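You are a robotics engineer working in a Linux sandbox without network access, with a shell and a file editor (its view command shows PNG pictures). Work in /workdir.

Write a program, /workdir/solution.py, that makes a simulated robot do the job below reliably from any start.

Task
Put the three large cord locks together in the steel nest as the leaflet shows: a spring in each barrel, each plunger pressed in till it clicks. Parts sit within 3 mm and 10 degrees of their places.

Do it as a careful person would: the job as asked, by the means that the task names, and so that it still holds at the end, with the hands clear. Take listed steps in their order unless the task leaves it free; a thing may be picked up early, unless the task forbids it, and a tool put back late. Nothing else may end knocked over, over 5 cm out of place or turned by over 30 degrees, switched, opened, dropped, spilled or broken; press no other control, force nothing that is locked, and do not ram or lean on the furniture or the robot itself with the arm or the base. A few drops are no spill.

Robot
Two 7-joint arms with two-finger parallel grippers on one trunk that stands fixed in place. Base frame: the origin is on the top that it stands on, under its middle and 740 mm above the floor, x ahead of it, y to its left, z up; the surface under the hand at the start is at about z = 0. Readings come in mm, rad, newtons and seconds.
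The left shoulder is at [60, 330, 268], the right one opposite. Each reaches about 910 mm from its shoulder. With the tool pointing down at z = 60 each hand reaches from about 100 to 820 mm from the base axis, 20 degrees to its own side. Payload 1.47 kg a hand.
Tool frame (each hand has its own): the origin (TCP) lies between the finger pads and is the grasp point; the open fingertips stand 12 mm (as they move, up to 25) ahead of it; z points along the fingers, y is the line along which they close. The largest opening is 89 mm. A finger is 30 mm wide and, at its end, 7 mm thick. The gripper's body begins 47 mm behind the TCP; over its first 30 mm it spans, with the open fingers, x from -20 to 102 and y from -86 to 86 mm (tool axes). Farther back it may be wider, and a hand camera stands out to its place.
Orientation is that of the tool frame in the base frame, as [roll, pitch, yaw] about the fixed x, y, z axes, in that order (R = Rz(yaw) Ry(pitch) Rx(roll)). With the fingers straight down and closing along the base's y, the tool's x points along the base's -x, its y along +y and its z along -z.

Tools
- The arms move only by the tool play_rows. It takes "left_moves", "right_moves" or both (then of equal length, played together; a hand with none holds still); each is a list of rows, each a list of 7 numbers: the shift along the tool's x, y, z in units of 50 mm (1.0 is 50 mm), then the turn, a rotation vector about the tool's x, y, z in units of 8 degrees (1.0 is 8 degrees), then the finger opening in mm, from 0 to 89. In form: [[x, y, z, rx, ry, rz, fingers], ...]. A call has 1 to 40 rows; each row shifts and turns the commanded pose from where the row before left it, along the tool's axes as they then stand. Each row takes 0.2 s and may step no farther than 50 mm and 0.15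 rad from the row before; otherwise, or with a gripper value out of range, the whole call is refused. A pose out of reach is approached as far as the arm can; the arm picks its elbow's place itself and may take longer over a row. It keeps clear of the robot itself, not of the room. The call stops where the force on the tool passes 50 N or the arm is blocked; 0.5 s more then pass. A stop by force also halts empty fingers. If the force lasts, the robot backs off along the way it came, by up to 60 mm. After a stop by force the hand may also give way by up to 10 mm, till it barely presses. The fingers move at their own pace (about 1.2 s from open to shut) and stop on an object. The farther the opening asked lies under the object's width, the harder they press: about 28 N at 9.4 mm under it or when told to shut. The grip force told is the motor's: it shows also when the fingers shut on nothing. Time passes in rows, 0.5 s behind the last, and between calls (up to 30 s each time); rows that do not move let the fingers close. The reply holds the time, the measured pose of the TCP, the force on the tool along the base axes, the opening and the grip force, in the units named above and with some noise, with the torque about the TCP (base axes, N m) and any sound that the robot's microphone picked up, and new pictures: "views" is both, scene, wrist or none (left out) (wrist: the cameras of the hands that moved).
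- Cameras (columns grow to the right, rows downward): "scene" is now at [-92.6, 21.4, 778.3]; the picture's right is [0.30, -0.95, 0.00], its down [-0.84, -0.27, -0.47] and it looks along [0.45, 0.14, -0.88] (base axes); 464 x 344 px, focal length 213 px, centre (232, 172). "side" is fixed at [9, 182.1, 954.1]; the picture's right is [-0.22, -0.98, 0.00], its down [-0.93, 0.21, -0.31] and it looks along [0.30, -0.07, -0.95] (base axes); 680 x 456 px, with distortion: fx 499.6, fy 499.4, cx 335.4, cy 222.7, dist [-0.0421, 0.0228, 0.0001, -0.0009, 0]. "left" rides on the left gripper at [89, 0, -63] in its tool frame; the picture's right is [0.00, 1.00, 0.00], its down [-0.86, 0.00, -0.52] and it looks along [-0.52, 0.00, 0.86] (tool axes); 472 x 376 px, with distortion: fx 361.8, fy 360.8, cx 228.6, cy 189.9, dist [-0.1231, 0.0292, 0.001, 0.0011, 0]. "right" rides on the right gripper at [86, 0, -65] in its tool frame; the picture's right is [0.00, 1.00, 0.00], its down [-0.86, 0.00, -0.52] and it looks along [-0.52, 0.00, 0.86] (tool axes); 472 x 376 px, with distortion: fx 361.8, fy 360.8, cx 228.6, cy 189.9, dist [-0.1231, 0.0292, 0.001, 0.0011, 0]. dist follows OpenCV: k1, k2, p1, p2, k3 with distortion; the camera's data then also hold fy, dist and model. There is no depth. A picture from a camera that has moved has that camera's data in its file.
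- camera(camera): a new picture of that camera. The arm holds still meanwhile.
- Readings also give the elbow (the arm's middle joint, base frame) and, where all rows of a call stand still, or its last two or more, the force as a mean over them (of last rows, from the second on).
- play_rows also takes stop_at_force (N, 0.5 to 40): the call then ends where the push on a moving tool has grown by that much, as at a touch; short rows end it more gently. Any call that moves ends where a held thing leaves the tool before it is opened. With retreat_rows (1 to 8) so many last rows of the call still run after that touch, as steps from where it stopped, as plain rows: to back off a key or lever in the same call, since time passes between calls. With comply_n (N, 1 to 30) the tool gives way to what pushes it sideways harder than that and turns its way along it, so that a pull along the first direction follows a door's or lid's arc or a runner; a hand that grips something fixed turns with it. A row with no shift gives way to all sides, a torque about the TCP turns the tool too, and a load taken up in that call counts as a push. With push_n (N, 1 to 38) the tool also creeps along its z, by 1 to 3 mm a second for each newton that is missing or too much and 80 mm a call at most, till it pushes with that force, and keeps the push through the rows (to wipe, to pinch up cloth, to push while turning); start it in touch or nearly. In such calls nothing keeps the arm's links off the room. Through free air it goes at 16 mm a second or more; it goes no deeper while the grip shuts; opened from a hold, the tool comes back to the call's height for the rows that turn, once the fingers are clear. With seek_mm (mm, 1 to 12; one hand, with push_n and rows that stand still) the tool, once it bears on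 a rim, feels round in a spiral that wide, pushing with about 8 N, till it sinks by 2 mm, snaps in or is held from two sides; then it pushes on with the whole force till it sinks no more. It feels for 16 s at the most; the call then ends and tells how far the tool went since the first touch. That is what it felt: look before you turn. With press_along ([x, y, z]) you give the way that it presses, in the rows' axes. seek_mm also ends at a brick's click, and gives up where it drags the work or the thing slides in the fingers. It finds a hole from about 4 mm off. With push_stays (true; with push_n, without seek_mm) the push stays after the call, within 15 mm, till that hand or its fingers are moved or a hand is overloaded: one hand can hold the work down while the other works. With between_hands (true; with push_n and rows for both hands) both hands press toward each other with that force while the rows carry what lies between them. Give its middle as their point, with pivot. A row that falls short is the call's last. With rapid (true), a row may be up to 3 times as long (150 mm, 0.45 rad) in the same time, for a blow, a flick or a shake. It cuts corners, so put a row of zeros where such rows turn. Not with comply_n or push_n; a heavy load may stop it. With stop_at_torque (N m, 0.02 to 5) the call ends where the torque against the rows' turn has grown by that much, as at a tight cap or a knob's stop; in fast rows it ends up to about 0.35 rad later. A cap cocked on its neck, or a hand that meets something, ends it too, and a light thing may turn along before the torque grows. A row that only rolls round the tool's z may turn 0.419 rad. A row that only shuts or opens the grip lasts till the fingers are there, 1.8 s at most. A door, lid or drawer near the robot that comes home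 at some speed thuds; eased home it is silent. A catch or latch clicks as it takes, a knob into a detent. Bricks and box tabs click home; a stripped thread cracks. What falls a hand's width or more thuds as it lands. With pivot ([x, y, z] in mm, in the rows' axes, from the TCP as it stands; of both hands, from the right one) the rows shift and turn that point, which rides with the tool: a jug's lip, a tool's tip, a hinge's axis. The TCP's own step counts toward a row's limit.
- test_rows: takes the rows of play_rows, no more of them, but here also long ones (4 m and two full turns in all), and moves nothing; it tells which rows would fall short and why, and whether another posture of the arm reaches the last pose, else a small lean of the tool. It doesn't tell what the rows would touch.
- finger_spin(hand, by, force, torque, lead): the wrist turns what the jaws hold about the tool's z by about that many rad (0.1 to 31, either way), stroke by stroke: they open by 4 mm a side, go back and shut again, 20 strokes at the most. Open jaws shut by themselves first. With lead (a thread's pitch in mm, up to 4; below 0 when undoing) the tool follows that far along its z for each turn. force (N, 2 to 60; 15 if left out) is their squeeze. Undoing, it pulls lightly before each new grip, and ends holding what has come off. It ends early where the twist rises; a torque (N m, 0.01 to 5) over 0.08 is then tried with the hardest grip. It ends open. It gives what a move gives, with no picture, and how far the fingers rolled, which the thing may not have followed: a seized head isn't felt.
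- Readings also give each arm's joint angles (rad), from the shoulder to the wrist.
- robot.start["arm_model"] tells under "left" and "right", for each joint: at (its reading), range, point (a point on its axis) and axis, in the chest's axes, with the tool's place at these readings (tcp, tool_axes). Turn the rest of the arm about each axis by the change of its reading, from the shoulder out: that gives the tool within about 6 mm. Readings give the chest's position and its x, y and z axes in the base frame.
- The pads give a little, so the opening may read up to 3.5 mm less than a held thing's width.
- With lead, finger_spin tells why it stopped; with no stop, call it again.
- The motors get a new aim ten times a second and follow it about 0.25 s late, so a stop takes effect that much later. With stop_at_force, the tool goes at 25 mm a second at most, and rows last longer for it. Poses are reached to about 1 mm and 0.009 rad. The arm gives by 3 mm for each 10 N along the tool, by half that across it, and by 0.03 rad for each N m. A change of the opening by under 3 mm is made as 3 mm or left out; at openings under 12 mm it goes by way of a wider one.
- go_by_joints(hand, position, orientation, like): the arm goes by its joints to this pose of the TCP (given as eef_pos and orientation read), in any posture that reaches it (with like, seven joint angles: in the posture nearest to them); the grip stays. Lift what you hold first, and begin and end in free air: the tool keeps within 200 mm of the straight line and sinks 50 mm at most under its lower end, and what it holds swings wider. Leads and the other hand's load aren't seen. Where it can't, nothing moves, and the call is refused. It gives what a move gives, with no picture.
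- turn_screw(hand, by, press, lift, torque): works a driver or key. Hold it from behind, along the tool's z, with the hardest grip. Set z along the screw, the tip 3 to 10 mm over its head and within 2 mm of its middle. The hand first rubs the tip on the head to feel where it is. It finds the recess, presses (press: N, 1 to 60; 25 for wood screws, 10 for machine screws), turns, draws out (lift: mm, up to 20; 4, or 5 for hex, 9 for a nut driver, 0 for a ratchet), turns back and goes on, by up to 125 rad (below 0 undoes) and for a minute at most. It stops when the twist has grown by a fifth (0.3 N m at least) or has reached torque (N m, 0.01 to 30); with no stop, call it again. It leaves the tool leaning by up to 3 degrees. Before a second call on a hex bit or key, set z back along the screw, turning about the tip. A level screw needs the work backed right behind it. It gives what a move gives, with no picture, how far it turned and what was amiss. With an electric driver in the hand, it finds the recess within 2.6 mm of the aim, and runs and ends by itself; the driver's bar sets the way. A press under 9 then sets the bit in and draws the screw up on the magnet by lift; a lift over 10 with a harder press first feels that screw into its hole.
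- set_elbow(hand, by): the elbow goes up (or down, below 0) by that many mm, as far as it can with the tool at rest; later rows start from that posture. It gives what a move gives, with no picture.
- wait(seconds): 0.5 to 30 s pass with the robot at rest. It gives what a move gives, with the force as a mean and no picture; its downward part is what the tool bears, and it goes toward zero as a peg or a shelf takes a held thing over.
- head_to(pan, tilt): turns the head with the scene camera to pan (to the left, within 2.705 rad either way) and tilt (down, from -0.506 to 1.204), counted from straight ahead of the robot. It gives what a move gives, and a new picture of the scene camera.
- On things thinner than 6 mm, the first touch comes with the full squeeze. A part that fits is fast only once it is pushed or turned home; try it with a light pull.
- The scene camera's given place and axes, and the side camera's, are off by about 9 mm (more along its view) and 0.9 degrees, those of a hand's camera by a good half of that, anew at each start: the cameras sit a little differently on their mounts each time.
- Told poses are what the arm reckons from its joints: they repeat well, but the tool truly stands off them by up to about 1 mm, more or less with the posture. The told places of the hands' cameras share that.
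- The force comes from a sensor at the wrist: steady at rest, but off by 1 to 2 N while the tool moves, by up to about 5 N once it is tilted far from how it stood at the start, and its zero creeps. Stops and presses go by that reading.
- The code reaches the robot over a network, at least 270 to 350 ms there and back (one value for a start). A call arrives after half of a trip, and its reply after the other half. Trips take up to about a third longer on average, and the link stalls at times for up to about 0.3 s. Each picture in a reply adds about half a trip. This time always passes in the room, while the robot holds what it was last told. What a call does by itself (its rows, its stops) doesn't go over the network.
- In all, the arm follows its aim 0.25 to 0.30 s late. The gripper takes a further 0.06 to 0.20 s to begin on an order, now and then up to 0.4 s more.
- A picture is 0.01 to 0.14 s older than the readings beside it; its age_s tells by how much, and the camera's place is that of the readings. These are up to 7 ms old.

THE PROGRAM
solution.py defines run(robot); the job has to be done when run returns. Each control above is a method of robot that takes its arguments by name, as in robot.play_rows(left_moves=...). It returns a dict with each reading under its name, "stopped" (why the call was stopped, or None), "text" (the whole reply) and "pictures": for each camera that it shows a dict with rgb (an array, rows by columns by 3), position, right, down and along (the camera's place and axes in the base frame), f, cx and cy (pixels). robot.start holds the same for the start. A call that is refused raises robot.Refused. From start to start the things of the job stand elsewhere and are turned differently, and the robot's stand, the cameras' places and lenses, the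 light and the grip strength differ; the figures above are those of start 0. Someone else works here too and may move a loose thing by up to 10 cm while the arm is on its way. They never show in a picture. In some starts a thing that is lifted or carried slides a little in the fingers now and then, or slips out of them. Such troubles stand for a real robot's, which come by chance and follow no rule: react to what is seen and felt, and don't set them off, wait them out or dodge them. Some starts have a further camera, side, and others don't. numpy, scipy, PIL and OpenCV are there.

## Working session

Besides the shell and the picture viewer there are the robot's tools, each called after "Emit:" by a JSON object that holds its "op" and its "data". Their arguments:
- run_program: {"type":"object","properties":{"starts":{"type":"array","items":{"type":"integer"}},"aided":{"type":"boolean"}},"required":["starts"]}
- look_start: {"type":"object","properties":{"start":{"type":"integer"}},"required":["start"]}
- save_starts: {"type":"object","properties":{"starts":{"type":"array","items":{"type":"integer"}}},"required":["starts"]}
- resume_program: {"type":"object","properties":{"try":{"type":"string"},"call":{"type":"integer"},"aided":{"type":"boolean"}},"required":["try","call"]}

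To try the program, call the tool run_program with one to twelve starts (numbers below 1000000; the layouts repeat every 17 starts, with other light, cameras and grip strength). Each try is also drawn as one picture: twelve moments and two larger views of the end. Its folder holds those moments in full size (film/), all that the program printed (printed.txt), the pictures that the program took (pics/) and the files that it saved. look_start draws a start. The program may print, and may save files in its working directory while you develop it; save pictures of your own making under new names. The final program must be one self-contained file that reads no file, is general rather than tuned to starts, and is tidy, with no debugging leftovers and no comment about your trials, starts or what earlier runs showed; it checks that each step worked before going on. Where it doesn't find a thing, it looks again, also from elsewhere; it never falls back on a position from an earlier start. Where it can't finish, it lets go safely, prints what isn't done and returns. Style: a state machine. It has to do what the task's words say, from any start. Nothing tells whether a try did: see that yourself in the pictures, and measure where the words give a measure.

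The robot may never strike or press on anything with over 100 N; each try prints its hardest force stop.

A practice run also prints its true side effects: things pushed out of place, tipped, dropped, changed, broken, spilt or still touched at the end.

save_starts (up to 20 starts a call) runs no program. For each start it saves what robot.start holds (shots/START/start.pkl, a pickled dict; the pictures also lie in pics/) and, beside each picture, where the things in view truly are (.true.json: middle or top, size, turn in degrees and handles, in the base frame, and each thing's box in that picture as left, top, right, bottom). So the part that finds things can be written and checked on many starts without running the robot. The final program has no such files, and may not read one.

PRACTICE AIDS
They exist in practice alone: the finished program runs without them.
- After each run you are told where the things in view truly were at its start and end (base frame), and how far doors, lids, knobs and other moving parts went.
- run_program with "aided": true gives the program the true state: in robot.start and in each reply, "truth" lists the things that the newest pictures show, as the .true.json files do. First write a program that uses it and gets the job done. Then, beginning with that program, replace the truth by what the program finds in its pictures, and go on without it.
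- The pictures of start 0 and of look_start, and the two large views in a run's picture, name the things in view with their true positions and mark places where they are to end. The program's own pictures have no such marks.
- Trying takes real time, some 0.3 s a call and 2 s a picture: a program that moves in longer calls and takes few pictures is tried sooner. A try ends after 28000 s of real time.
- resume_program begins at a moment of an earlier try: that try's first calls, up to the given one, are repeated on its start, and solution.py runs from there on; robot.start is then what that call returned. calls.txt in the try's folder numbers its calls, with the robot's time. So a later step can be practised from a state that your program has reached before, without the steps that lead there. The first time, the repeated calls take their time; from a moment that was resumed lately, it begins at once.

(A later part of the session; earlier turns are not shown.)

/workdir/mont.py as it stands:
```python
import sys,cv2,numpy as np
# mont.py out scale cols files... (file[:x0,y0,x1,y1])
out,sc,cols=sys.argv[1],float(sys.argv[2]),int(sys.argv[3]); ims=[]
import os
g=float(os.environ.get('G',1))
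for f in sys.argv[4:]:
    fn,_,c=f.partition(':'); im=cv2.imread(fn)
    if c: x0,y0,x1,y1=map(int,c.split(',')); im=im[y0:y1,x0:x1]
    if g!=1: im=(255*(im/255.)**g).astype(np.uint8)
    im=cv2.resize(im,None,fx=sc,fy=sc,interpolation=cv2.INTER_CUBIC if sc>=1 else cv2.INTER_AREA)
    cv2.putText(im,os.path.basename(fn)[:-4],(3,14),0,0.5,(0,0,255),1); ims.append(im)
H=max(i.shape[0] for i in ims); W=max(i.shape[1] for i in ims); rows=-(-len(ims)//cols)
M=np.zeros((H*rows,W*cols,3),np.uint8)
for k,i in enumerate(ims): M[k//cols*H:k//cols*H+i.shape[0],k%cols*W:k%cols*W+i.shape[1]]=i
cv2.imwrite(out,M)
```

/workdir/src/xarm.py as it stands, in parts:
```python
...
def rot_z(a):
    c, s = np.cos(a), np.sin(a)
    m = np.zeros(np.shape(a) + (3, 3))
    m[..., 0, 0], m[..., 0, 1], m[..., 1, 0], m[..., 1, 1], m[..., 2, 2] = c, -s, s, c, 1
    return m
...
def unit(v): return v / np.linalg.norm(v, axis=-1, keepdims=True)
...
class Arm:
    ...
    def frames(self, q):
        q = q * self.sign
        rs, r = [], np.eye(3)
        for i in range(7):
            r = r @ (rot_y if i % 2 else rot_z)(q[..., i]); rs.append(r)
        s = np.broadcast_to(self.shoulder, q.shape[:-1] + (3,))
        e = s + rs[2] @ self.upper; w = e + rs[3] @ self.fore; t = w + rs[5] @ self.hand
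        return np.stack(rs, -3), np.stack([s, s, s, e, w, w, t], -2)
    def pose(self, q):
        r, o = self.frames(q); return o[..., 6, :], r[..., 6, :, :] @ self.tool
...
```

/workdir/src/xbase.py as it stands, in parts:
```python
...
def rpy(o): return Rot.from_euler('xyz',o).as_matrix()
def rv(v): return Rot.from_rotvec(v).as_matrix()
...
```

View /workdir/v/m.png

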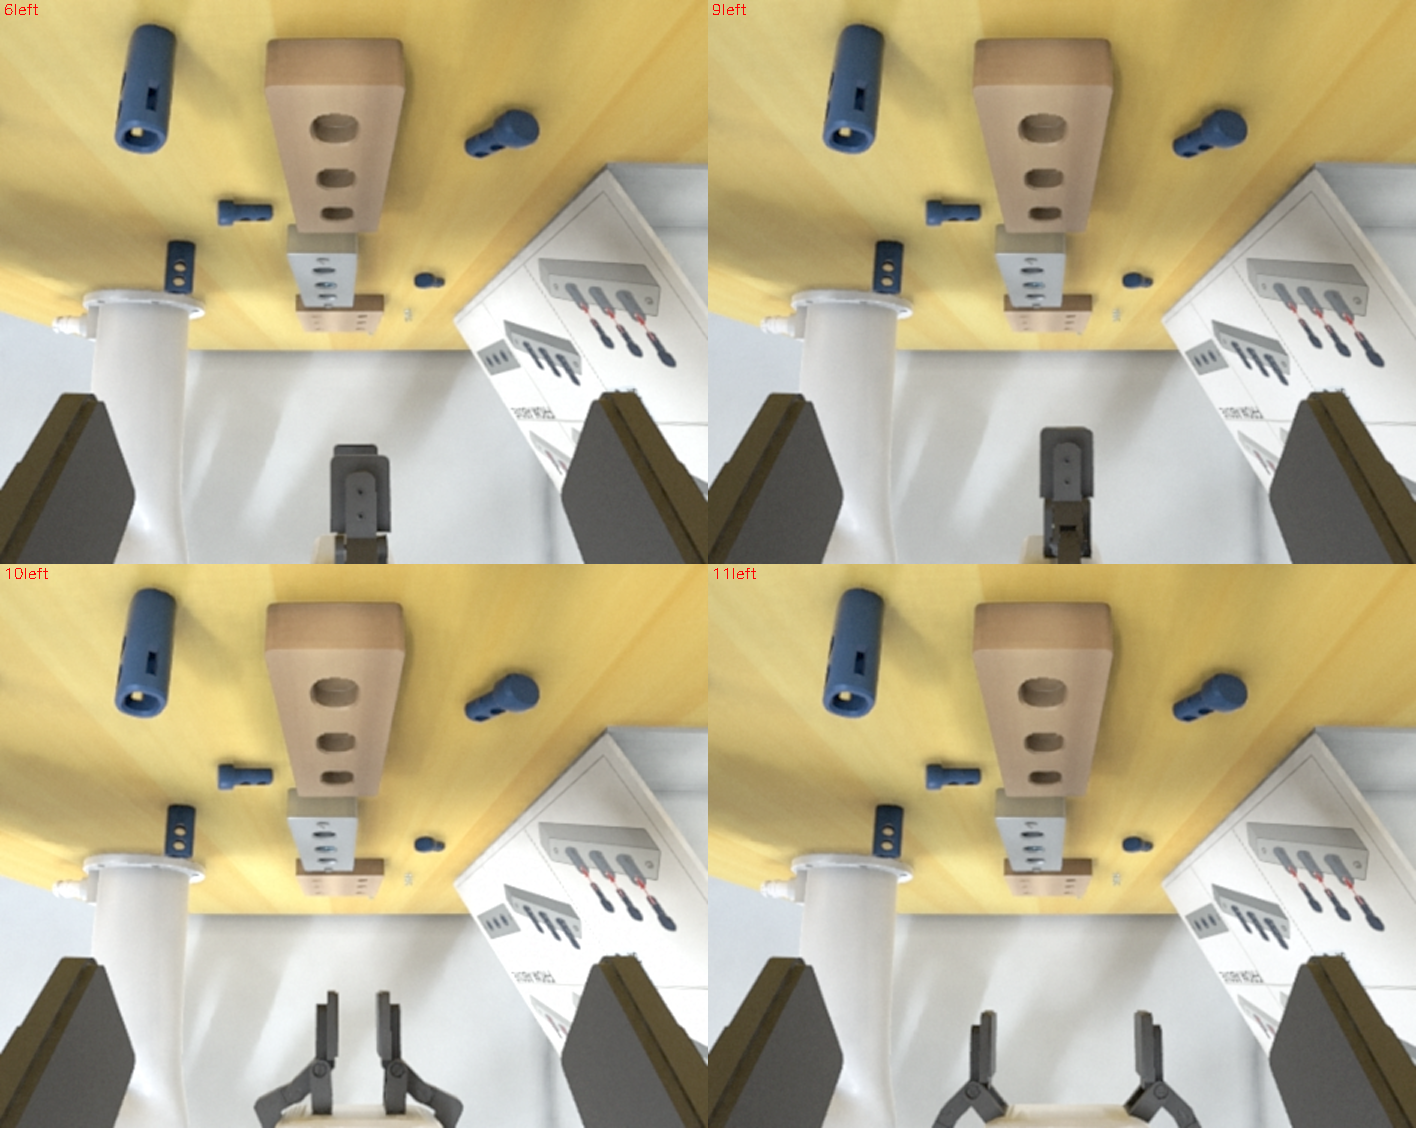

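```bash
cd /workdir
python3 - <<'E'
import pickle,cv2,numpy as np
L=pickle.load(open('runs/004_start0/log.pkl','rb'))
for i,(t,c,r,l) in enumerate(L[:20]): cv2.imwrite(f'v/t/n{i}.png',r['pictures'][c]['rgb'][...,::-1])
im=L[1][2]['pictures']['right']['rgb']
np.set_printoptions(linewidth=200)
print(im[112:128,200].T); print(im[207:224,200].T); print(im[290,62:84].T); print(im[290,10:32].T)
E
python3 mont.py v/m.png 4 2 v/t/n1.png:30,110,200,230 v/t/n2.png:30,120,200,240 v/t/n7.png:160,20,330,140 v/t/n10.png:30,110,200,230; G=0.5 python3 mont.py v/m2.png 4 2 v/t/n13.png:0,240,170,376 v/t/n17.png:140,225,310,376 v/t/n15.png:60,225,230,376 v/t/n19.png:140,225,310,376
```

```text
[[145 144 140 139 131 128 198 195 190 188 187 187 187 187 186 184]
 [127 126 123 122 120 126 206 207 203 203 201 201 202 203 201 199]
 [ 71  71  68  72  84 111 209 219 218 217 216 216 215 217 216 213]]
[[138 137 137 136 136 139 126  80  43  43  47  48  53  64  90 123 139]
 [148 147 146 146 146 147 132  83  39  34  37  38  42  50  72 100 113]
 [157 156 156 156 154 156 137  81  28  16  15  16  17  19  31  49  54]]
[[ 37  39  40  41  39  38  38  39  42  41  41  40  41  42  42  40  58 127 152 152 151 151]
 [ 34  35  35  36  34  32  32  33  36  35  35  35  35  37  36  33  46 110 130 129 127 128]
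 [ 23  25  24  25  24  22  22  22  25  24  24  23  24  24  22  14  15  61  68  62  59  59]]
[[ 94  94  95  97  98  98  97  96  96  97  99  99 100 102 100  98 101 101  98  99 102 100]
 [ 77  78  78  79  80  80  79  79  78  80  81  82  83  85  84  81  83  82  80  82  85  85]
 [ 32  32  33  34  34  35  34  33  32  35  35  36  37  38  36  34  36  35  33  35  41  46]]
```

View /workdir/v/m.png

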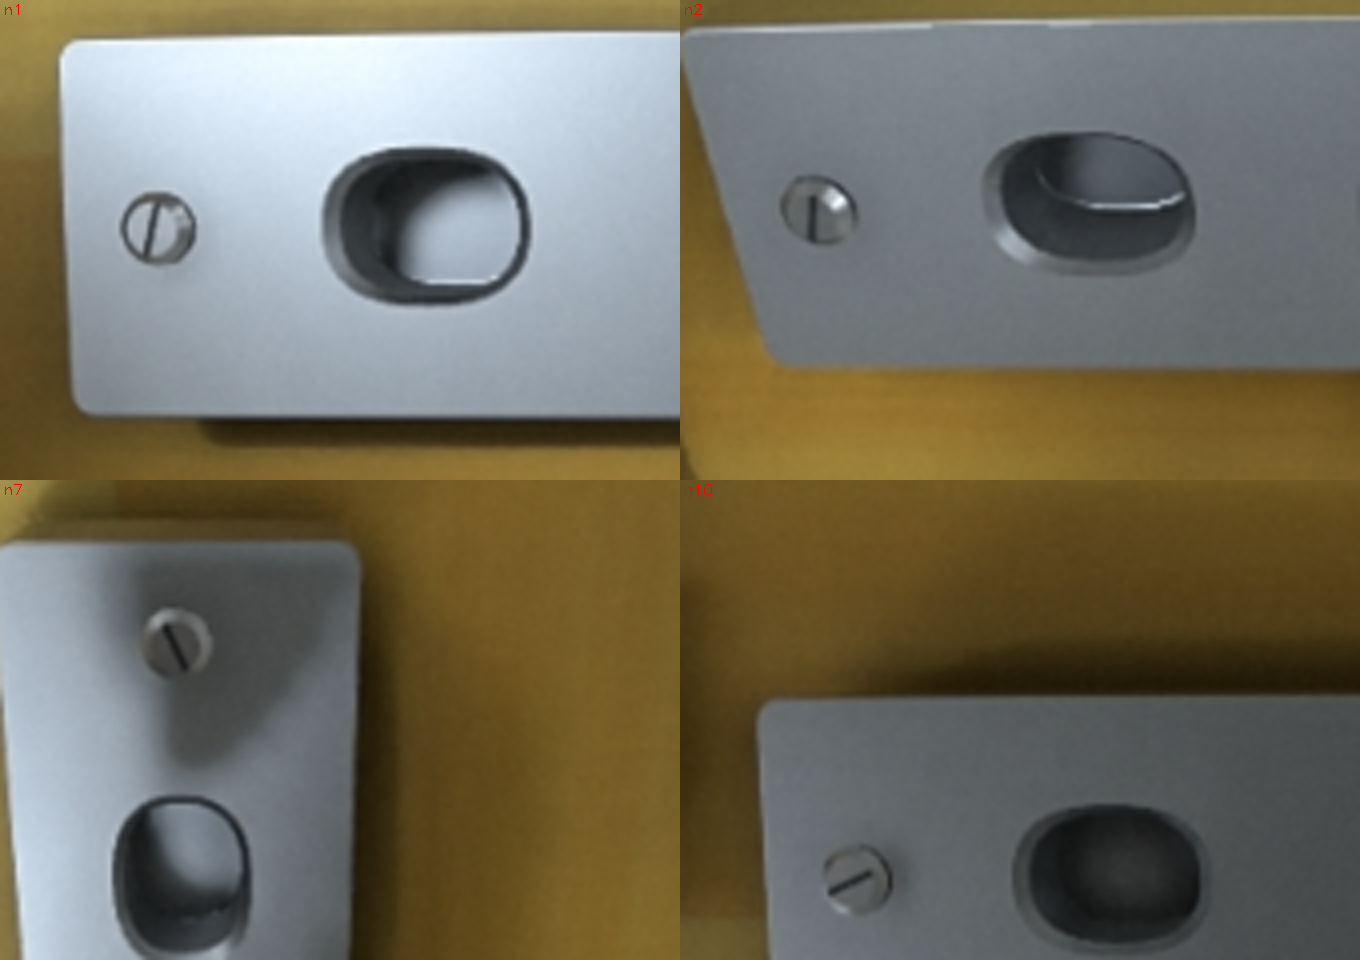

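View /workdir/v/m2.png

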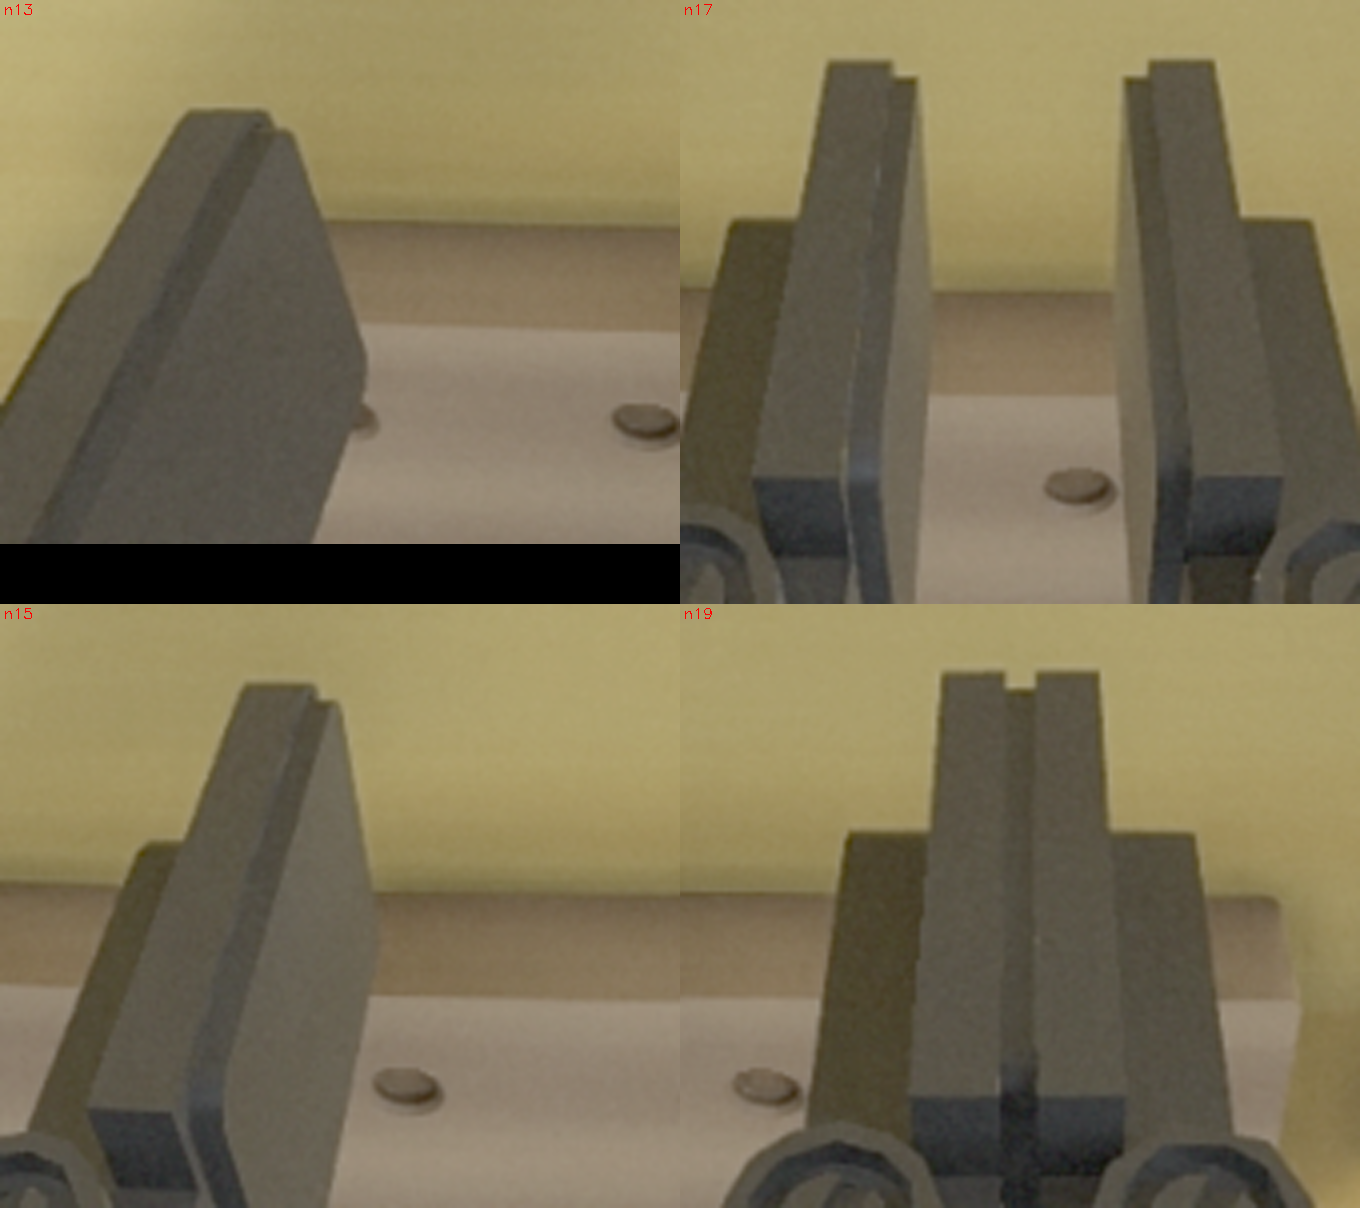

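```bash
cd /workdir; cat > src/xvis.py <<'E'
def frame(R=None, p=(0, 0, 0)):
    T = np.eye(4)
    if R is not None: T[:3, :3] = R
    T[:3, 3] = p
    return T
def small(x): return frame(rv(x[3:6]), x[:3])
def inv(T): return frame(T[:3, :3].T, -T[:3, :3].T @ T[:3, 3])
def apply(T, P): return np.asarray(P, float) @ T[:3, :3].T + T[:3, 3]
def told_camera(pic):
    return frame(Rot.from_matrix(np.array([pic["right"], pic["down"], pic["along"]]).T).as_matrix(), pic["position"])
class View:
    def __init__(self, pic, fix=np.eye(4)):
        self.rgb = np.asarray(pic["rgb"], np.float32)
        self.told = told_camera(pic)
        self.pose = self.told @ fix
        self.f = np.array([pic["f"], pic.get("fy", pic["f"])]); self.c = np.array([pic["cx"], pic["cy"]])
        self.dist = np.array(pic.get("dist", np.zeros(5)), float)
        self.size = np.array(self.rgb.shape[1::-1])
    def pixels(self, pc):
        x, y = pc[..., 0] / pc[..., 2], pc[..., 1] / pc[..., 2]
        k1, k2, p1, p2, k3 = self.dist
        r = x * x + y * y; g = 1 + r * (k1 + r * (k2 + r * k3))
        return np.stack([x * g + 2 * p1 * x * y + p2 * (r + 2 * x * x), y * g + p1 * (r + 2 * y * y) + 2 * p2 * x * y], -1) * self.f + self.c
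    def project(self, P): return self.pixels(apply(inv(self.pose), P))
    def ray(self, uv):
        uv = np.asarray(uv, float); n = (uv - self.c) / self.f
        for _ in range(8):
            n = n + (uv - self.pixels(np.concatenate([n, np.ones_like(n[..., :1])], -1))) / self.f
        return np.concatenate([n, np.ones_like(n[..., :1])], -1) @ self.pose[:3, :3].T
    def on_level(self, uv, z):
        d = self.ray(uv); return self.pose[:3, 3] + d * ((z - self.pose[2, 3]) / d[..., 2:])
def rounded(a, b, r, n=6):
    t = np.linspace(0, np.pi / 2, n + 1)
    q = np.stack([a / 2 - r + r * np.cos(t), b / 2 - r + r * np.sin(t)], 1)
    return np.vstack([q, q[::-1] * [-1, 1], -q, q[::-1] * [1, -1]])
def loop(a, b, z, r=None):
    q = rounded(a, b, min(a, b) / 2 if r is None else r)
    return np.c_[q, np.full(len(q), z)]
def hull_of(pc):
    flat = (pc[:, :2] / pc[:, 2:] * 360).astype(np.float32)
    order = cv2.convexHull(flat, returnPoints=False).ravel()
    return order, flat[order]
def depth_inside(polygon, pts):
    e = np.roll(polygon, -1, 0) - polygon
    n = np.stack([-e[:, 1], e[:, 0]], 1) / (np.linalg.norm(e, axis=1, keepdims=True) + 1e-9)
    return ((pts[:, None] - polygon) * n).sum(2).min(1)
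def contour(view, solids, blockers=(), step=2.5, gap=3.0):
    hulls = [hull_of(s) for s in solids]; out = []; base = 0
    others = [hull_of(b)[1] for b in blockers]
    for k, (order, poly) in enumerate(hulls):
        run = np.r_[0, np.cumsum(np.linalg.norm(np.roll(poly, -1, 0) - poly, axis=1))]
        at = (np.arange(max(8, int(run[-1] / step))) + 0.5) * run[-1] / max(8, int(run[-1] / step))
        seg = np.searchsorted(run, at) - 1
        i, j = order[seg], order[(seg + 1) % len(order)]
        s = (at - run[seg]) / (run[seg + 1] - run[seg])
        a, b = solids[k][i], solids[k][j]
        w = s * a[:, 2] / (s * a[:, 2] + (1 - s) * b[:, 2])
        pc = a + w[:, None] * (b - a); flat = pc[:, :2] / pc[:, 2:] * 360
        uv = view.pixels(pc); t = unit(view.pixels(pc + 0.01 * (b - a)) - uv)
        keep = ((uv > 4) & (uv < view.size - 5)).all(1) & (np.abs(flat) < 330).all(1)
        for m, (_, p) in enumerate(hulls):
            if m != k: keep &= depth_inside(p, flat) < -1.5
        for p in others: keep &= depth_inside(p, flat) < -gap
        out.append([v[keep] for v in (i + base, j + base, w, uv, np.stack([t[:, 1], -t[:, 0]], 1))]); base += len(solids[k])
    return [np.concatenate(v) for v in zip(*out)]
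def find_edges(cue, uv, normal, reach, signed=True):
    t = np.arange(-reach - 2.0, reach + 2.01, 0.5); side = normal[:, ::-1] * [1, -1]
    profile = 0
    for s in (-1, 0, 1):
        m = (uv[:, None] + t[:, None] * normal[:, None] + s * side[:, None]).astype(np.float32)
        profile = profile + cv2.remap(cue, m[..., 0], m[..., 1], cv2.INTER_CUBIC, borderMode=cv2.BORDER_REPLICATE) / 3
    drop = (profile[:, :-4] + profile[:, 1:-3] - profile[:, 3:-1] - profile[:, 4:]) / 2; t = t[2:-2]
    if not signed: drop = np.abs(drop)
    mid = drop[:, 1:-1]; peak = (mid >= drop[:, :-2]) & (mid >= drop[:, 2:]) & (mid > 0)
    k = np.argmax(peak * mid * np.exp(-0.5 * (t[1:-1] / (0.7 * reach)) ** 2), 1) + 1; r = np.arange(len(uv))
    a, b, c = drop[r, k - 1], drop[r, k], drop[r, k + 1]
    return t[k] + 0.5 * np.clip(0.5 * (c - a) / np.maximum(2 * b - a - c, 1e-6), -1, 1), b * peak[r, k - 1]
class Sight:
    def __init__(self, view, cue, solids, blockers=lambda x: (), weight=1.0, signed=True):
        self.view, self.solids, self.blockers, self.weight, self.signed = view, solids, blockers, weight, signed
        self.cue = view.rgb @ np.float32(cue)
def fit(sights, x0, sigma, reaches=(8, 5, 3, 2), floor=8):
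    x0 = np.array(x0, float); sigma = np.array(sigma, float); x = x0.copy(); h = np.minimum(sigma * 1e-2, 1e-3)
    for reach in reaches:
        marks = []
        for s in sights:
            i, j, w, uv, n = contour(s.view, s.solids(x), s.blockers(x))
            if len(uv) == 0: continue
            off, power = find_edges(s.cue, uv, n, reach, s.signed)
            s.dbg = (uv, n, off, power)
            marks.append((s, i, j, w[:, None], uv + off[:, None] * n, n, s.weight * np.clip(power / floor - 0.5, 0, 1)))
        def miss(x):
            out = []
            for s, i, j, w, uv, n, _ in marks:
                v = np.vstack(s.solids(x)); out.append(((s.view.pixels(v[i] + w * (v[j] - v[i])) - uv) * n).sum(1))
            return np.concatenate(out)
        trust = np.concatenate([m[-1] for m in marks]); r = miss(x)
        J = np.stack([(miss(x + h[k] * np.eye(len(x))[k]) - r) / h[k] for k in range(len(x))], 1)
        dx = np.zeros(len(x))
        for scale in np.geomspace(reach / 2, max(0.35, reach / 8), 6):
            w = trust / (1 + ((r + J @ dx) / scale) ** 2) ** 2
            H = J.T @ (w[:, None] * J) + np.diag(sigma ** -2.0)
            dx = -np.linalg.solve(H, J.T @ (w * r) + (x - x0) / sigma ** 2)
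        x = x + dx
    r = r + J @ dx
    fit.r = r; fit.cov = np.linalg.inv(H); fit.marks = marks
    return x, float(np.mean((np.abs(r) < 0.8) & (trust > 0)))
def tip(w): return math.sqrt(55 ** 2 - (w / 2 - 9) ** 2) - 30.04
E
cat > cal1.py <<'E'
exec(open('src/xbase.py').read()+open('src/xarm.py').read()+open('src/xvis.py').read())
import sys
np.set_printoptions(precision=3,suppress=True,linewidth=170)
def draw(sights,name,sc=3,cols=3):
    ims={}
    for s in sights:
        if id(s.view) not in ims: ims[id(s.view)]=cv2.resize((255*(s.view.rgb/255)**0.6).astype(np.uint8)[...,::-1],None,fx=sc,fy=sc,interpolation=cv2.INTER_CUBIC)
        if not hasattr(s,'dbg'): continue
        uv,n,off,pw=s.dbg
        for p,o,w in zip(uv,off,pw): cv2.circle(ims[id(s.view)],tuple(((p+0.5)*sc-0.5).round().astype(int)),1,(0,255,0) if abs(o)<0.8 and w>4 else (0,0,255),-1)
    for k,im in enumerate(ims.values()): cv2.imwrite(f'v/t/{name}{k}.png',im)
def fingers(w,g):
    pw,pr,pt,padw,padr,pin,padt,ribw,ribz,ribt,dz=g
    out=[]; z=tip(w)+dz
    for s in (1,-1):
        for width,r,y0,y1,z0 in ((padw,padr,0,padt,z-pin),(pw,pr,padt,padt+pt,z),(ribw,ribw/2,padt+pt,padt+pt+ribt,z-ribz)):
            q=rounded(width,200,r); q[:,1]+=z0-100; q[:,1]=np.maximum(q[:,1],z-40)
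            out.append(np.vstack([np.c_[q[:,0],np.full(len(q),s*(w/2+y)),q[:,1]] for y in (y0,y1)]))
    return out
if __name__=='__main__':
    L=pickle.load(open('runs/004_start0/log.pkl','rb')); h='right'
    st=pickle.load(open('shots/0/start.pkl','rb'))
    Ms=[inv(frame(rpy(l[h+'_orientation']),l[h+'_eef_pos']))@told_camera(r['pictures'][h]) for t,c,r,l in L[:20]]
    print(np.array([np.r_[M[:3,3],Rot.from_matrix(M[:3,:3]).as_euler('xyz')] for M in Ms])[:20:3])
    M=frame(Rot.from_matrix([m[:3,:3] for m in Ms]).mean().as_matrix(),np.mean([m[:3,3] for m in Ms],0)); print(M)
    V=[View(r['pictures'][h]) for t,c,r,l in L[:20]]
    print(V[1].on_level([[46,121],[48,214],[400,120],[400,214]],20))
    g=[32,3,5,30,2,1,2,16,9,6,0]
    def nest(x,v,k=0):
        T=inv(v.told@small(x[:6]))@frame(rv([x[10],x[11],0])@rot_z(x[9]),x[6:9]); return T
    S=[]
    for v in V[:13]:
        bl=lambda x:[apply(inv(M@small(x[:6])),f) for f in fingers(89,g)]
        S.append(Sight(v,(-0.5,0,1),lambda x,v=v:[apply(nest(x,v),loop(x[12],x[13],0,x[14]))],bl))
    x0=np.r_[np.zeros(6),360,125,20,-np.pi/2,0,0,170,44,3]; sg=np.r_[5,5,5,.02,.02,.02,20,20,5,.05,.01,.01,5,5,2]
    x,q=fit(S,x0,sg,(30,20,12,8,5,3,2,2)); print(x,q,np.median(abs(fit.r)))
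    for s in S: print(np.median(abs(s.dbg[2])).round(2),end=' ')
    draw(S,'d',1)
    pickle.dump((x,M),open('cal1.pkl','wb'))
E
python3 cal1.py;  python3 mont.py v/m.png 1 3 v/t/d{0,1,2,3,7,10}.png
```

```text
[[ 84.857  -1.163 -63.678  -0.545  -0.001   1.571]
 [ 84.935  -0.62  -64.09   -0.543   0.001   1.57 ]
 [ 85.283  -1.199 -64.408  -0.542   0.      1.568]
 [ 84.92   -1.404 -64.231  -0.543  -0.001   1.568]
 [ 85.031  -1.136 -64.629  -0.542   0.002   1.572]
 [ 85.244  -0.854 -64.638  -0.544   0.001   1.57 ]
 [ 85.245  -0.854 -64.538  -0.544   0.      1.57 ]]
[[  0.001  -0.856  -0.517  85.166]
 [  1.      0.001   0.001  -1.087]
 [ -0.     -0.517   0.856 -64.318]
 [  0.      0.      0.      1.   ]]
[[337.816  39.076  20.   ]
 [380.679  38.328  20.   ]
 [336.868 199.579  20.   ]
 [379.984 201.569  20.   ]]
[  1.763  -0.411  -0.709   0.002   0.004   0.001 357.521 124.904  19.672  -1.567  -0.     -0.004 169.189  43.666   3.202] 0.9984954864593781 0.13003968687070844
0.06 0.13 0.15 0.1 0.19 0.14 0.1 0.12 0.14 0.16 0.21 0.11 0.08 
```

```bash
cd /workdir; cat > cal2.py <<'E'
from cal1 import *
L=pickle.load(open('runs/004_start0/log.pkl','rb')); h='right'
st=pickle.load(open('shots/0/start.pkl','rb'))
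M=inv(frame(rpy(st[h+'_orientation']),st[h+'_eef_pos']))@told_camera(st['pictures'][h]); print(M[:3,3])
xc,_=pickle.load(open('cal1.pkl','rb'))
V=[View(r['pictures'][h]) for t,c,r,l in L[:20]]; W=[l[h+'_gripper_width'] for t,c,r,l in L[:20]]
g0=[32,3,5,30,2,1,2,16,9,6,0]
def nest(x,v): return inv(v.told@small(x[:6]))@frame(rv([x[10],x[11],0])@rot_z(x[9]),x[6:9])
S=[]
for v in V[:13]:
    bl=lambda x:[apply(inv(M@small(x[:6])),f) for f in fingers(89,g0)]
    S.append(Sight(v,(-0.5,0,1),lambda x,v=v:[apply(nest(x,v),loop(x[12],x[13],0,x[14]))],bl))
F=[]
for v,w in list(zip(V,W))[13:]:
    def bl(x,w=w):
        T=inv(M@small(x[:6])); return [apply(T,[[a,b,c] for a in(-20,20) for b in (-90,90) for c in (-60,tip(w)-36)])]
    F.append(Sight(v,(-0.5,-0.5,0),lambda x,w=w:[apply(inv(M@small(x[:6])),f) for f in fingers(w,x[15:26])],bl))
x0=np.r_[xc,g0]; sg=np.r_[5,5,5,.02,.02,.02,20,20,5,.05,.01,.01,5,5,2, 2,2,1,2,1,1,1,2,3,2,1]
x,q=fit(S+F,x0,sg,(5,4,3,2,2)); print(x,q,np.median(abs(fit.r))); print(np.sqrt(np.diag(fit.cov))*0.3); print((M@small(x[:6]))[:3])
draw(F,'f',3)
for s in F: print(np.median(abs(s.dbg[2])).round(2),end=' ')
xc=x
# pockets
for a,b,z,nm in ((24,19,0,'outer'),(20.6,15.6,-1.5,'inner')):
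    P=[Sight(V[k],(-.3,-.3,-.3),lambda y,v=V[k],c=c:[apply(nest(xc,v),loop(y[0],y[1],y[2])+[c*y[3]+y[4],y[5],0])]) for k in (1,2,4,5,6,7,8,9,10,11) for c in (-1,0,1)]
    y,q=fit(P,[a,b,z,40,0,0],[2,2,1,1,1,1],(2,2,2),floor=4); print(nm,y,q)
    draw(P,nm,4)
pickle.dump((xc,M),open('cal2.pkl','wb'))
E
python3 cal2.py;  python3 mont.py v/m.png 1 1 v/t/f{0,4}.png:0,680,1416,1128 v/t/outer0.png:400,520,1400,800; 
```

```text
[ 85.628  -0.825 -64.229]
[  1.448  -0.397  -0.892   0.002   0.005   0.004 357.485 124.954  19.677  -1.571   0.     -0.004 169.287  43.724   3.177  31.898   3.853   4.867  29.187   2.667   1.205
   2.053  15.644   6.807   7.023  -0.011] 0.9738717339667459 0.1416264810213051
[0.018 0.025 0.082 0.    0.    0.    0.006 0.013 0.019 0.    0.    0.    0.076 0.02  0.058 0.106 0.225 0.042 0.117 0.163 0.14  0.04  0.114 0.141 0.025 0.149]
[[  0.001  -0.856  -0.516  86.433]
 [  1.     -0.002   0.006   0.622]
 [ -0.006  -0.516   0.856 -64.786]]
0.18 0.13 0.1 0.11 0.11 0.12 0.97 outer [24.214 17.824  0.314 39.725  0.096  0.03 ] 0.5079264426125555
inner [21.268 15.984 -1.865 40.993  0.102  0.006] 0.4663250366032211
```

View /workdir/v/m.png

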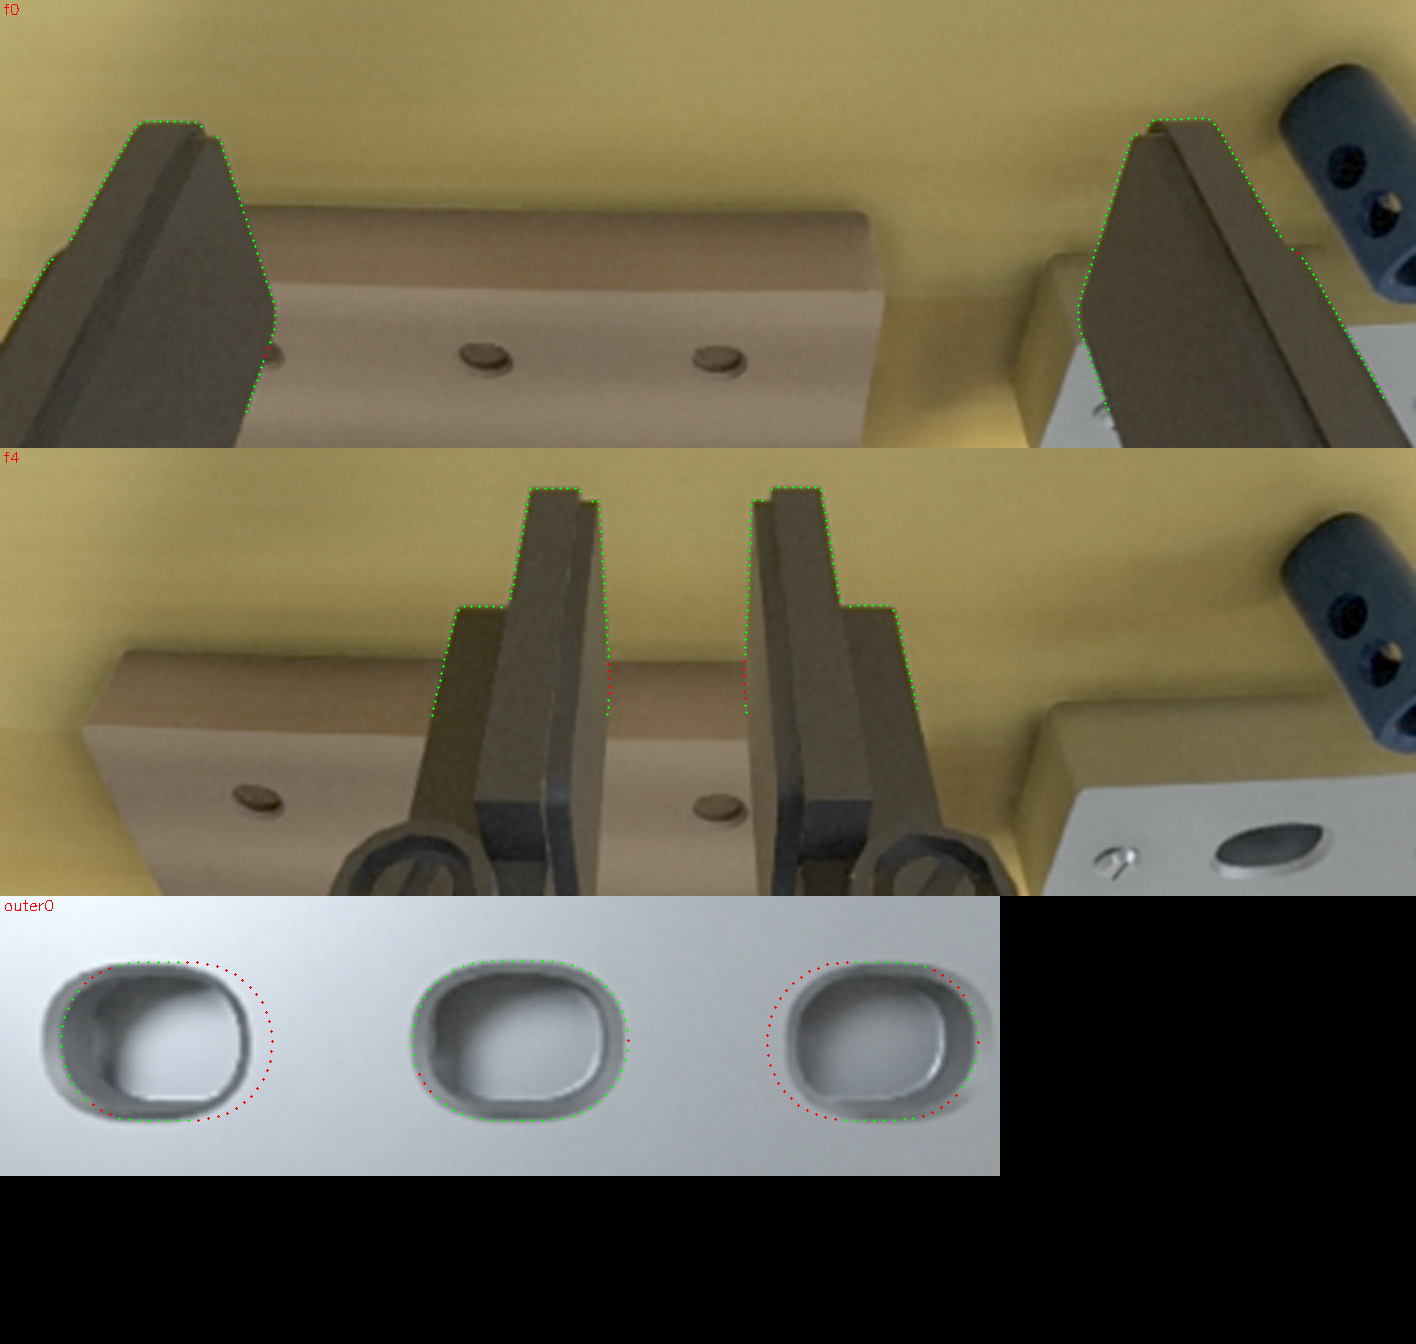

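```bash
cd /workdir; cat > cal3.py <<'E'
from cal1 import *
L=pickle.load(open('runs/004_start0/log.pkl','rb')); h='right'
xc,M=pickle.load(open('cal2.pkl','rb'))
V=[View(r['pictures'][h]) for t,c,r,l in L[:20]]
def nest(x,v): return inv(v.told@small(x[:6]))@frame(rv([x[10],x[11],0])@rot_z(x[9]),x[6:9])
for a,b,z,r,nm in ((24,18,0,8,'outer'),(21,15.6,-1.5,7,'inner')):
    P=[Sight(V[k],(-.3,-.3,-.3),lambda y,v=V[k],c=c:[apply(nest(xc,v),loop(y[0],y[1],y[2],y[6])+[c*y[3]+y[4],y[5],0])]) for k in (1,2,4,5,6,7,8,9,10,11) for c in (-1,0,1)]
    y,q=fit(P,[a,b,z,42,0,0,r],[2,2,1,1,1,1,2],(2,2,2,2),floor=4); print(nm,y,q)
    draw(P,nm,4)
L=pickle.load(open('runs/003_start0/log.pkl','rb')); print([(i,l[0]) for i,l in enumerate(L)])
V=[View(r['pictures'][h],small(xc[:6])) for t,c,r in L]
def barrel(g): return [np.vstack([loop(g[0],g[1],g[3],g[2]),loop(g[0],g[1],g[4],g[2]),loop(g[0]-2*g[4],g[1]-2*g[4],0,g[2]-g[4])])]
BL=(-0.6,-0.4,0.5)
def pose(v,x,k): return inv(v.pose)@frame(rot_z(x[2]),[x[0],x[1],0])
B=[Sight(V[k],BL,lambda x,k=k:[apply(pose(V[k],x,k),s) for s in barrel(x[3:8])]) for k in (4,6,7,8)]
B+=[Sight(V[k],(-1,0,1),lambda x,k=k:[apply(pose(V[k],x,k),loop(x[3],x[4],x[6],x[5]))]) for k in (6,7,8)]
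x,q=fit(B,[299,83,np.radians(155),20,15,7,36,0.5],[2,2,.1,1,1,1,1,.5],(4,3,2,2)); print('barrel',x,q); draw(B,'b',5); xb=x
for a,b,z,r in ((13,9,35,4),(15.5,11.3,36,5)):
    B=[Sight(V[k],(-.3,-.3,-.3),lambda x,k=k:[apply(pose(V[k],xb,k),loop(x[0],x[1],x[2],x[3]))]) for k in (6,7,8)]
    x,q=fit(B,[a,b,z,r],[1,1,1,1],(2,2,2),floor=2); print('bore',x,q); draw(B,'bo%d'%a,5)
def plunger(g):
    hw,ht,hr,hl,hc,sw,st,sr,sl,sc=g
    return [np.vstack([loop(hw,ht,0,hr),loop(hw,ht,hl-hc,hr),loop(hw-2*hc,ht-2*hc,hl,hr-hc)]),np.vstack([loop(sw,st,0,sr),loop(sw,st,-sl+sc,sr),loop(sw-2*sc,st-2*sc,-sl,sr-sc)])]
def ppose(v,x): return inv(v.pose)@frame(rot_z(x[2])@rv([x[3],0,0]),[x[0],x[1],x[4]])
P=[Sight(V[k],BL,lambda x,k=k:[apply(ppose(V[k],x),s) for s in plunger(x[5:15])]) for k in (10,11,12)]
x,q=fit(P,[220+7.3,-154+1.8,np.radians(104),np.radians(84),6.5,18,13,6,8,1,12.4,8.2,3.5,23,1],[2,2,.1,.01,.3,1,1,1,1,1,1,1,1,1,1],(8,5,4,3,2,2)); print('plunger',x,q); draw(P,'p',5); xp=x
def hole(r,z,y): t=np.linspace(0,2*np.pi,24,endpoint=False); return np.c_[r*np.cos(t),np.full(24,y),z+r*np.sin(t)]
P=[Sight(V[k],(1,0,-1),lambda x,k=k,j=j:[apply(ppose(V[k],xp),hole(x[0],x[1+j],x[3]))]) for k in (10,11,12) for j in (0,1)]
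x,q=fit(P,[3.3,-7,-17,4],[1,1,1,1],(4,3,2,2)); print('holes',x,q)
Sp=[Sight(V[9],(-.6,0,1),lambda x:[apply(inv(V[9].pose),np.vstack([loop(x[2],x[2],0),loop(x[2],x[2],x[3])])+[x[0],x[1],0])])]
x,q=fit(Sp,[247,-108,8,14],[2,2,1,1],(4,3,2)); print('spring',x,q); draw(Sp,'s',5)
E
python3 cal3.py;  python3 mont.py v/m.png 0.8 3 v/t/b{1,2,3}.png:900,700,1400,1200 v/t/p0.png:900,380,1400,900 v/t/p{1,2}.png:900,700,1400,1200 v/t/bo132.png:900,700,1400,1200 v/t/s0.png:900,700,1400,1200 v/t/inner0.png:400,400,900,900
```

```text
outer [24.172 17.712  0.332 41.811  0.081  0.029  8.688] 0.7951959544879899
inner [20.894 15.824 -1.788 41.956  0.102 -0.003  7.717] 0.6402930402930402
[(0, 'first'), (1, 'leaflet'), (2, 'leaflet'), (3, 'wide'), (4, 'nest'), (5, 'nest'), (6, 'barrel'), (7, 'barrel'), (8, 'barrel'), (9, 'spring'), (10, 'plunger'), (11, 'plunger'), (12, 'plunger'), (13, 'fing60'), (14, 'fing40'), (15, 'fing20'), (16, 'fing10'), (17, 'fing0')]
barrel [298.546  82.626   2.708  19.752  14.151   6.739  35.316   1.057] 0.7411273486430062
bore [12.765  8.731 35.009  3.924] 0.6396396396396397
bore [15.025 10.718 36.436  5.305] 0.8015267175572519
plunger [ 226.447 -153.153    1.808    1.467    6.786   17.972   13.383    6.364    8.262    1.077   11.64     8.149    3.577   22.186    1.31 ] 0.6796116504854369
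holes [  3.297  -6.903 -16.264   4.568] 0.6785714285714286
spring [ 246.933 -108.212    7.818   13.401] 0.8936170212765957
```

View /workdir/v/m.png

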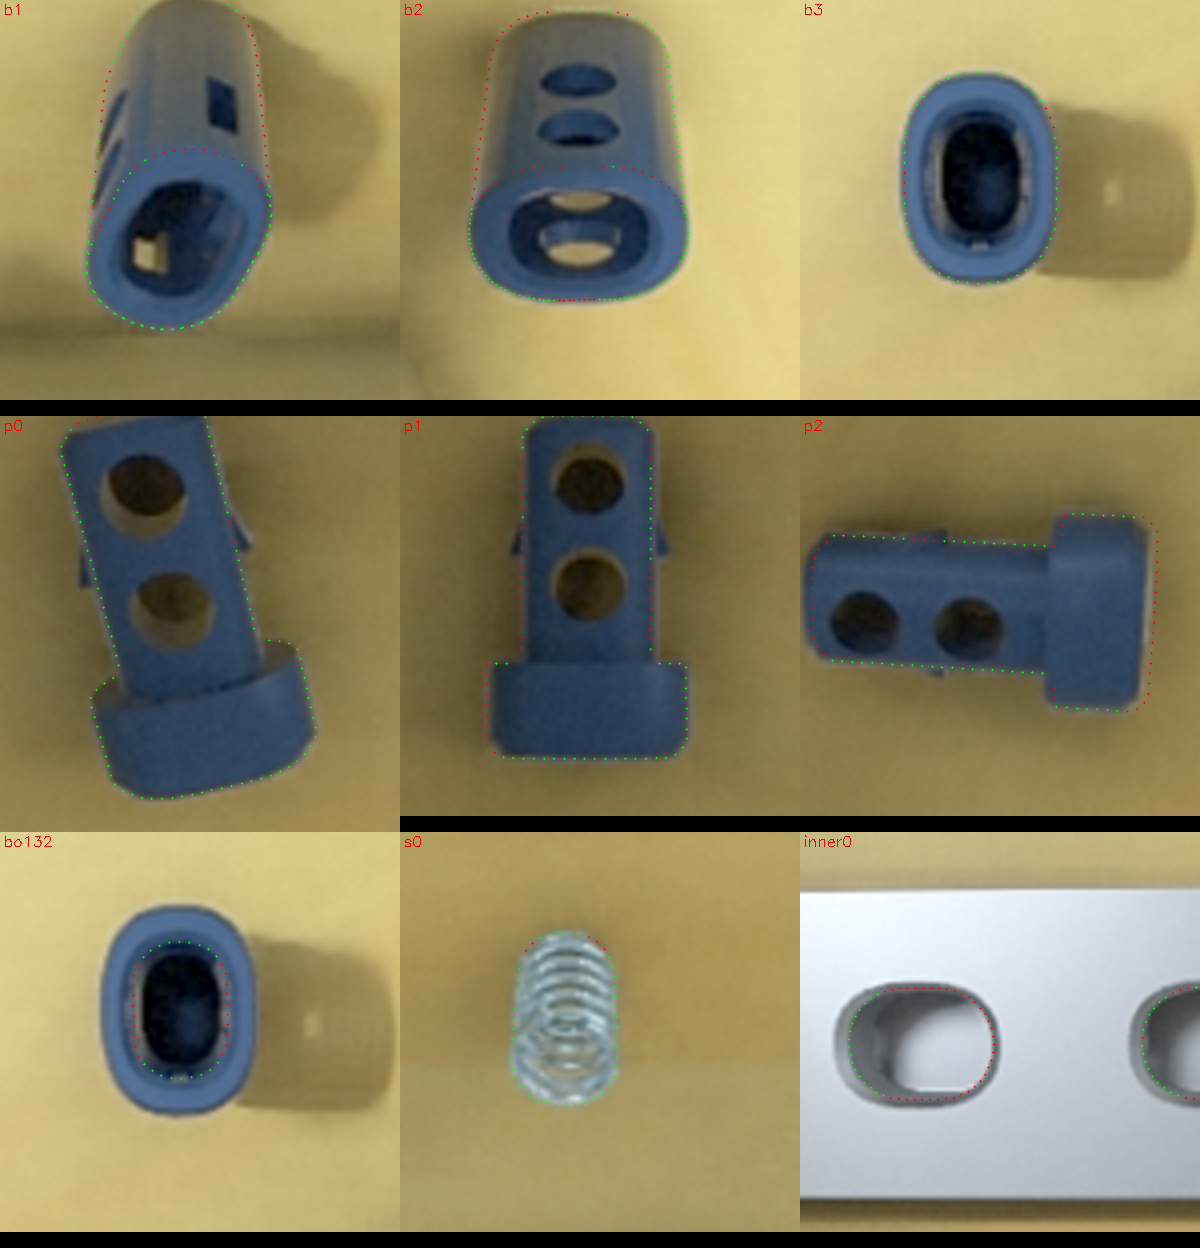

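```bash
cd /workdir
cat > ov.py <<'E'
from cal1 import *
import json
L=pickle.load(open('runs/005_start1/log.pkl','rb')); st=pickle.load(open('shots/1/start.pkl','rb'))
A={h:Arm(st,h) for h in ('left','right')}
# link, x, y (outward), z, radius ; in zero-posture axes from link origin
SPH=[(0,0,0,-60,52),(0,0,15,0,55),(1,0,80,0,55),(1,0,80,70,50),(1,0,50,130,50),(1,0,0,170,48),(2,0,0,230,46),(2,25,0,265,46),(2,52.5,-15,293,50),
 (3,0,-75,0,52),(3,-30,-70,50,48),(3,-60,-45,100,46),(3,-77.5,0,150,44),(4,0,0,-150,42),(4,0,20,-110,42),(4,0,55,-65,38),(4,0,62,0,42),(5,0,-5,0,48),(5,-76,0,0,50),(5,-76,0,60,44),(6,0,0,-130,42),(6,0,0,-90,42)]
def sph(a,q,h):
    r,o=a.frames(np.array(q)); o=o.copy()
    out=[]
    for l,x,y,z,rad in SPH:
        out.append((o[l]+r[l]@np.array([x,y*(1 if h=='right' else -1),z]),rad))
    return out
ims=[]
for k in (0,2,4,7):
  for kk in (k,k+1):
    t,c,r,l=L[kk]; v=View(r['pictures'][c]); sc=1.05 if c=='side' else 1.39
    im=cv2.resize(v.rgb.astype(np.uint8)[...,::-1],None,fx=sc,fy=sc,interpolation=cv2.INTER_CUBIC)
    for h in A:
        for p,rad in sph(A[h],l[h+'_joint angles'],h):
            pc=apply(inv(v.pose),p)
            if pc[2]<60: continue
            d=unit(pc); a=unit(np.cross(d,[0,1,0])); b=np.cross(d,a); tt=np.linspace(0,6.283,24)[:,None]
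            q=pc+rad*(np.cos(tt)*a+np.sin(tt)*b)
            if (np.abs(q[:,:2]/q[:,2:])<1.5).all(): cv2.polylines(im,[(v.pixels(q)*sc).astype(np.int32)],True,(0,0,255),1)
    T=frame(rot_z(np.radians(-89)),[496,-208,0])
    for rr,col in ((0,(255,0,0)),(50,(0,160,0))):
        cv2.polylines(im,[(v.project(apply(T,[[-210,-96.5,0],[210,-96.5,0],[210,rr,265],[-210,rr,265]]))*sc).astype(np.int32)],True,col,1)
    cv2.imwrite(f'v/t/o{kk}.png',im)
E
python3 ov.py; python3 mont.py v/m.png 1 2 v/t/o{0,1,2,3,7,8}.png
```

```text
(no output)
```

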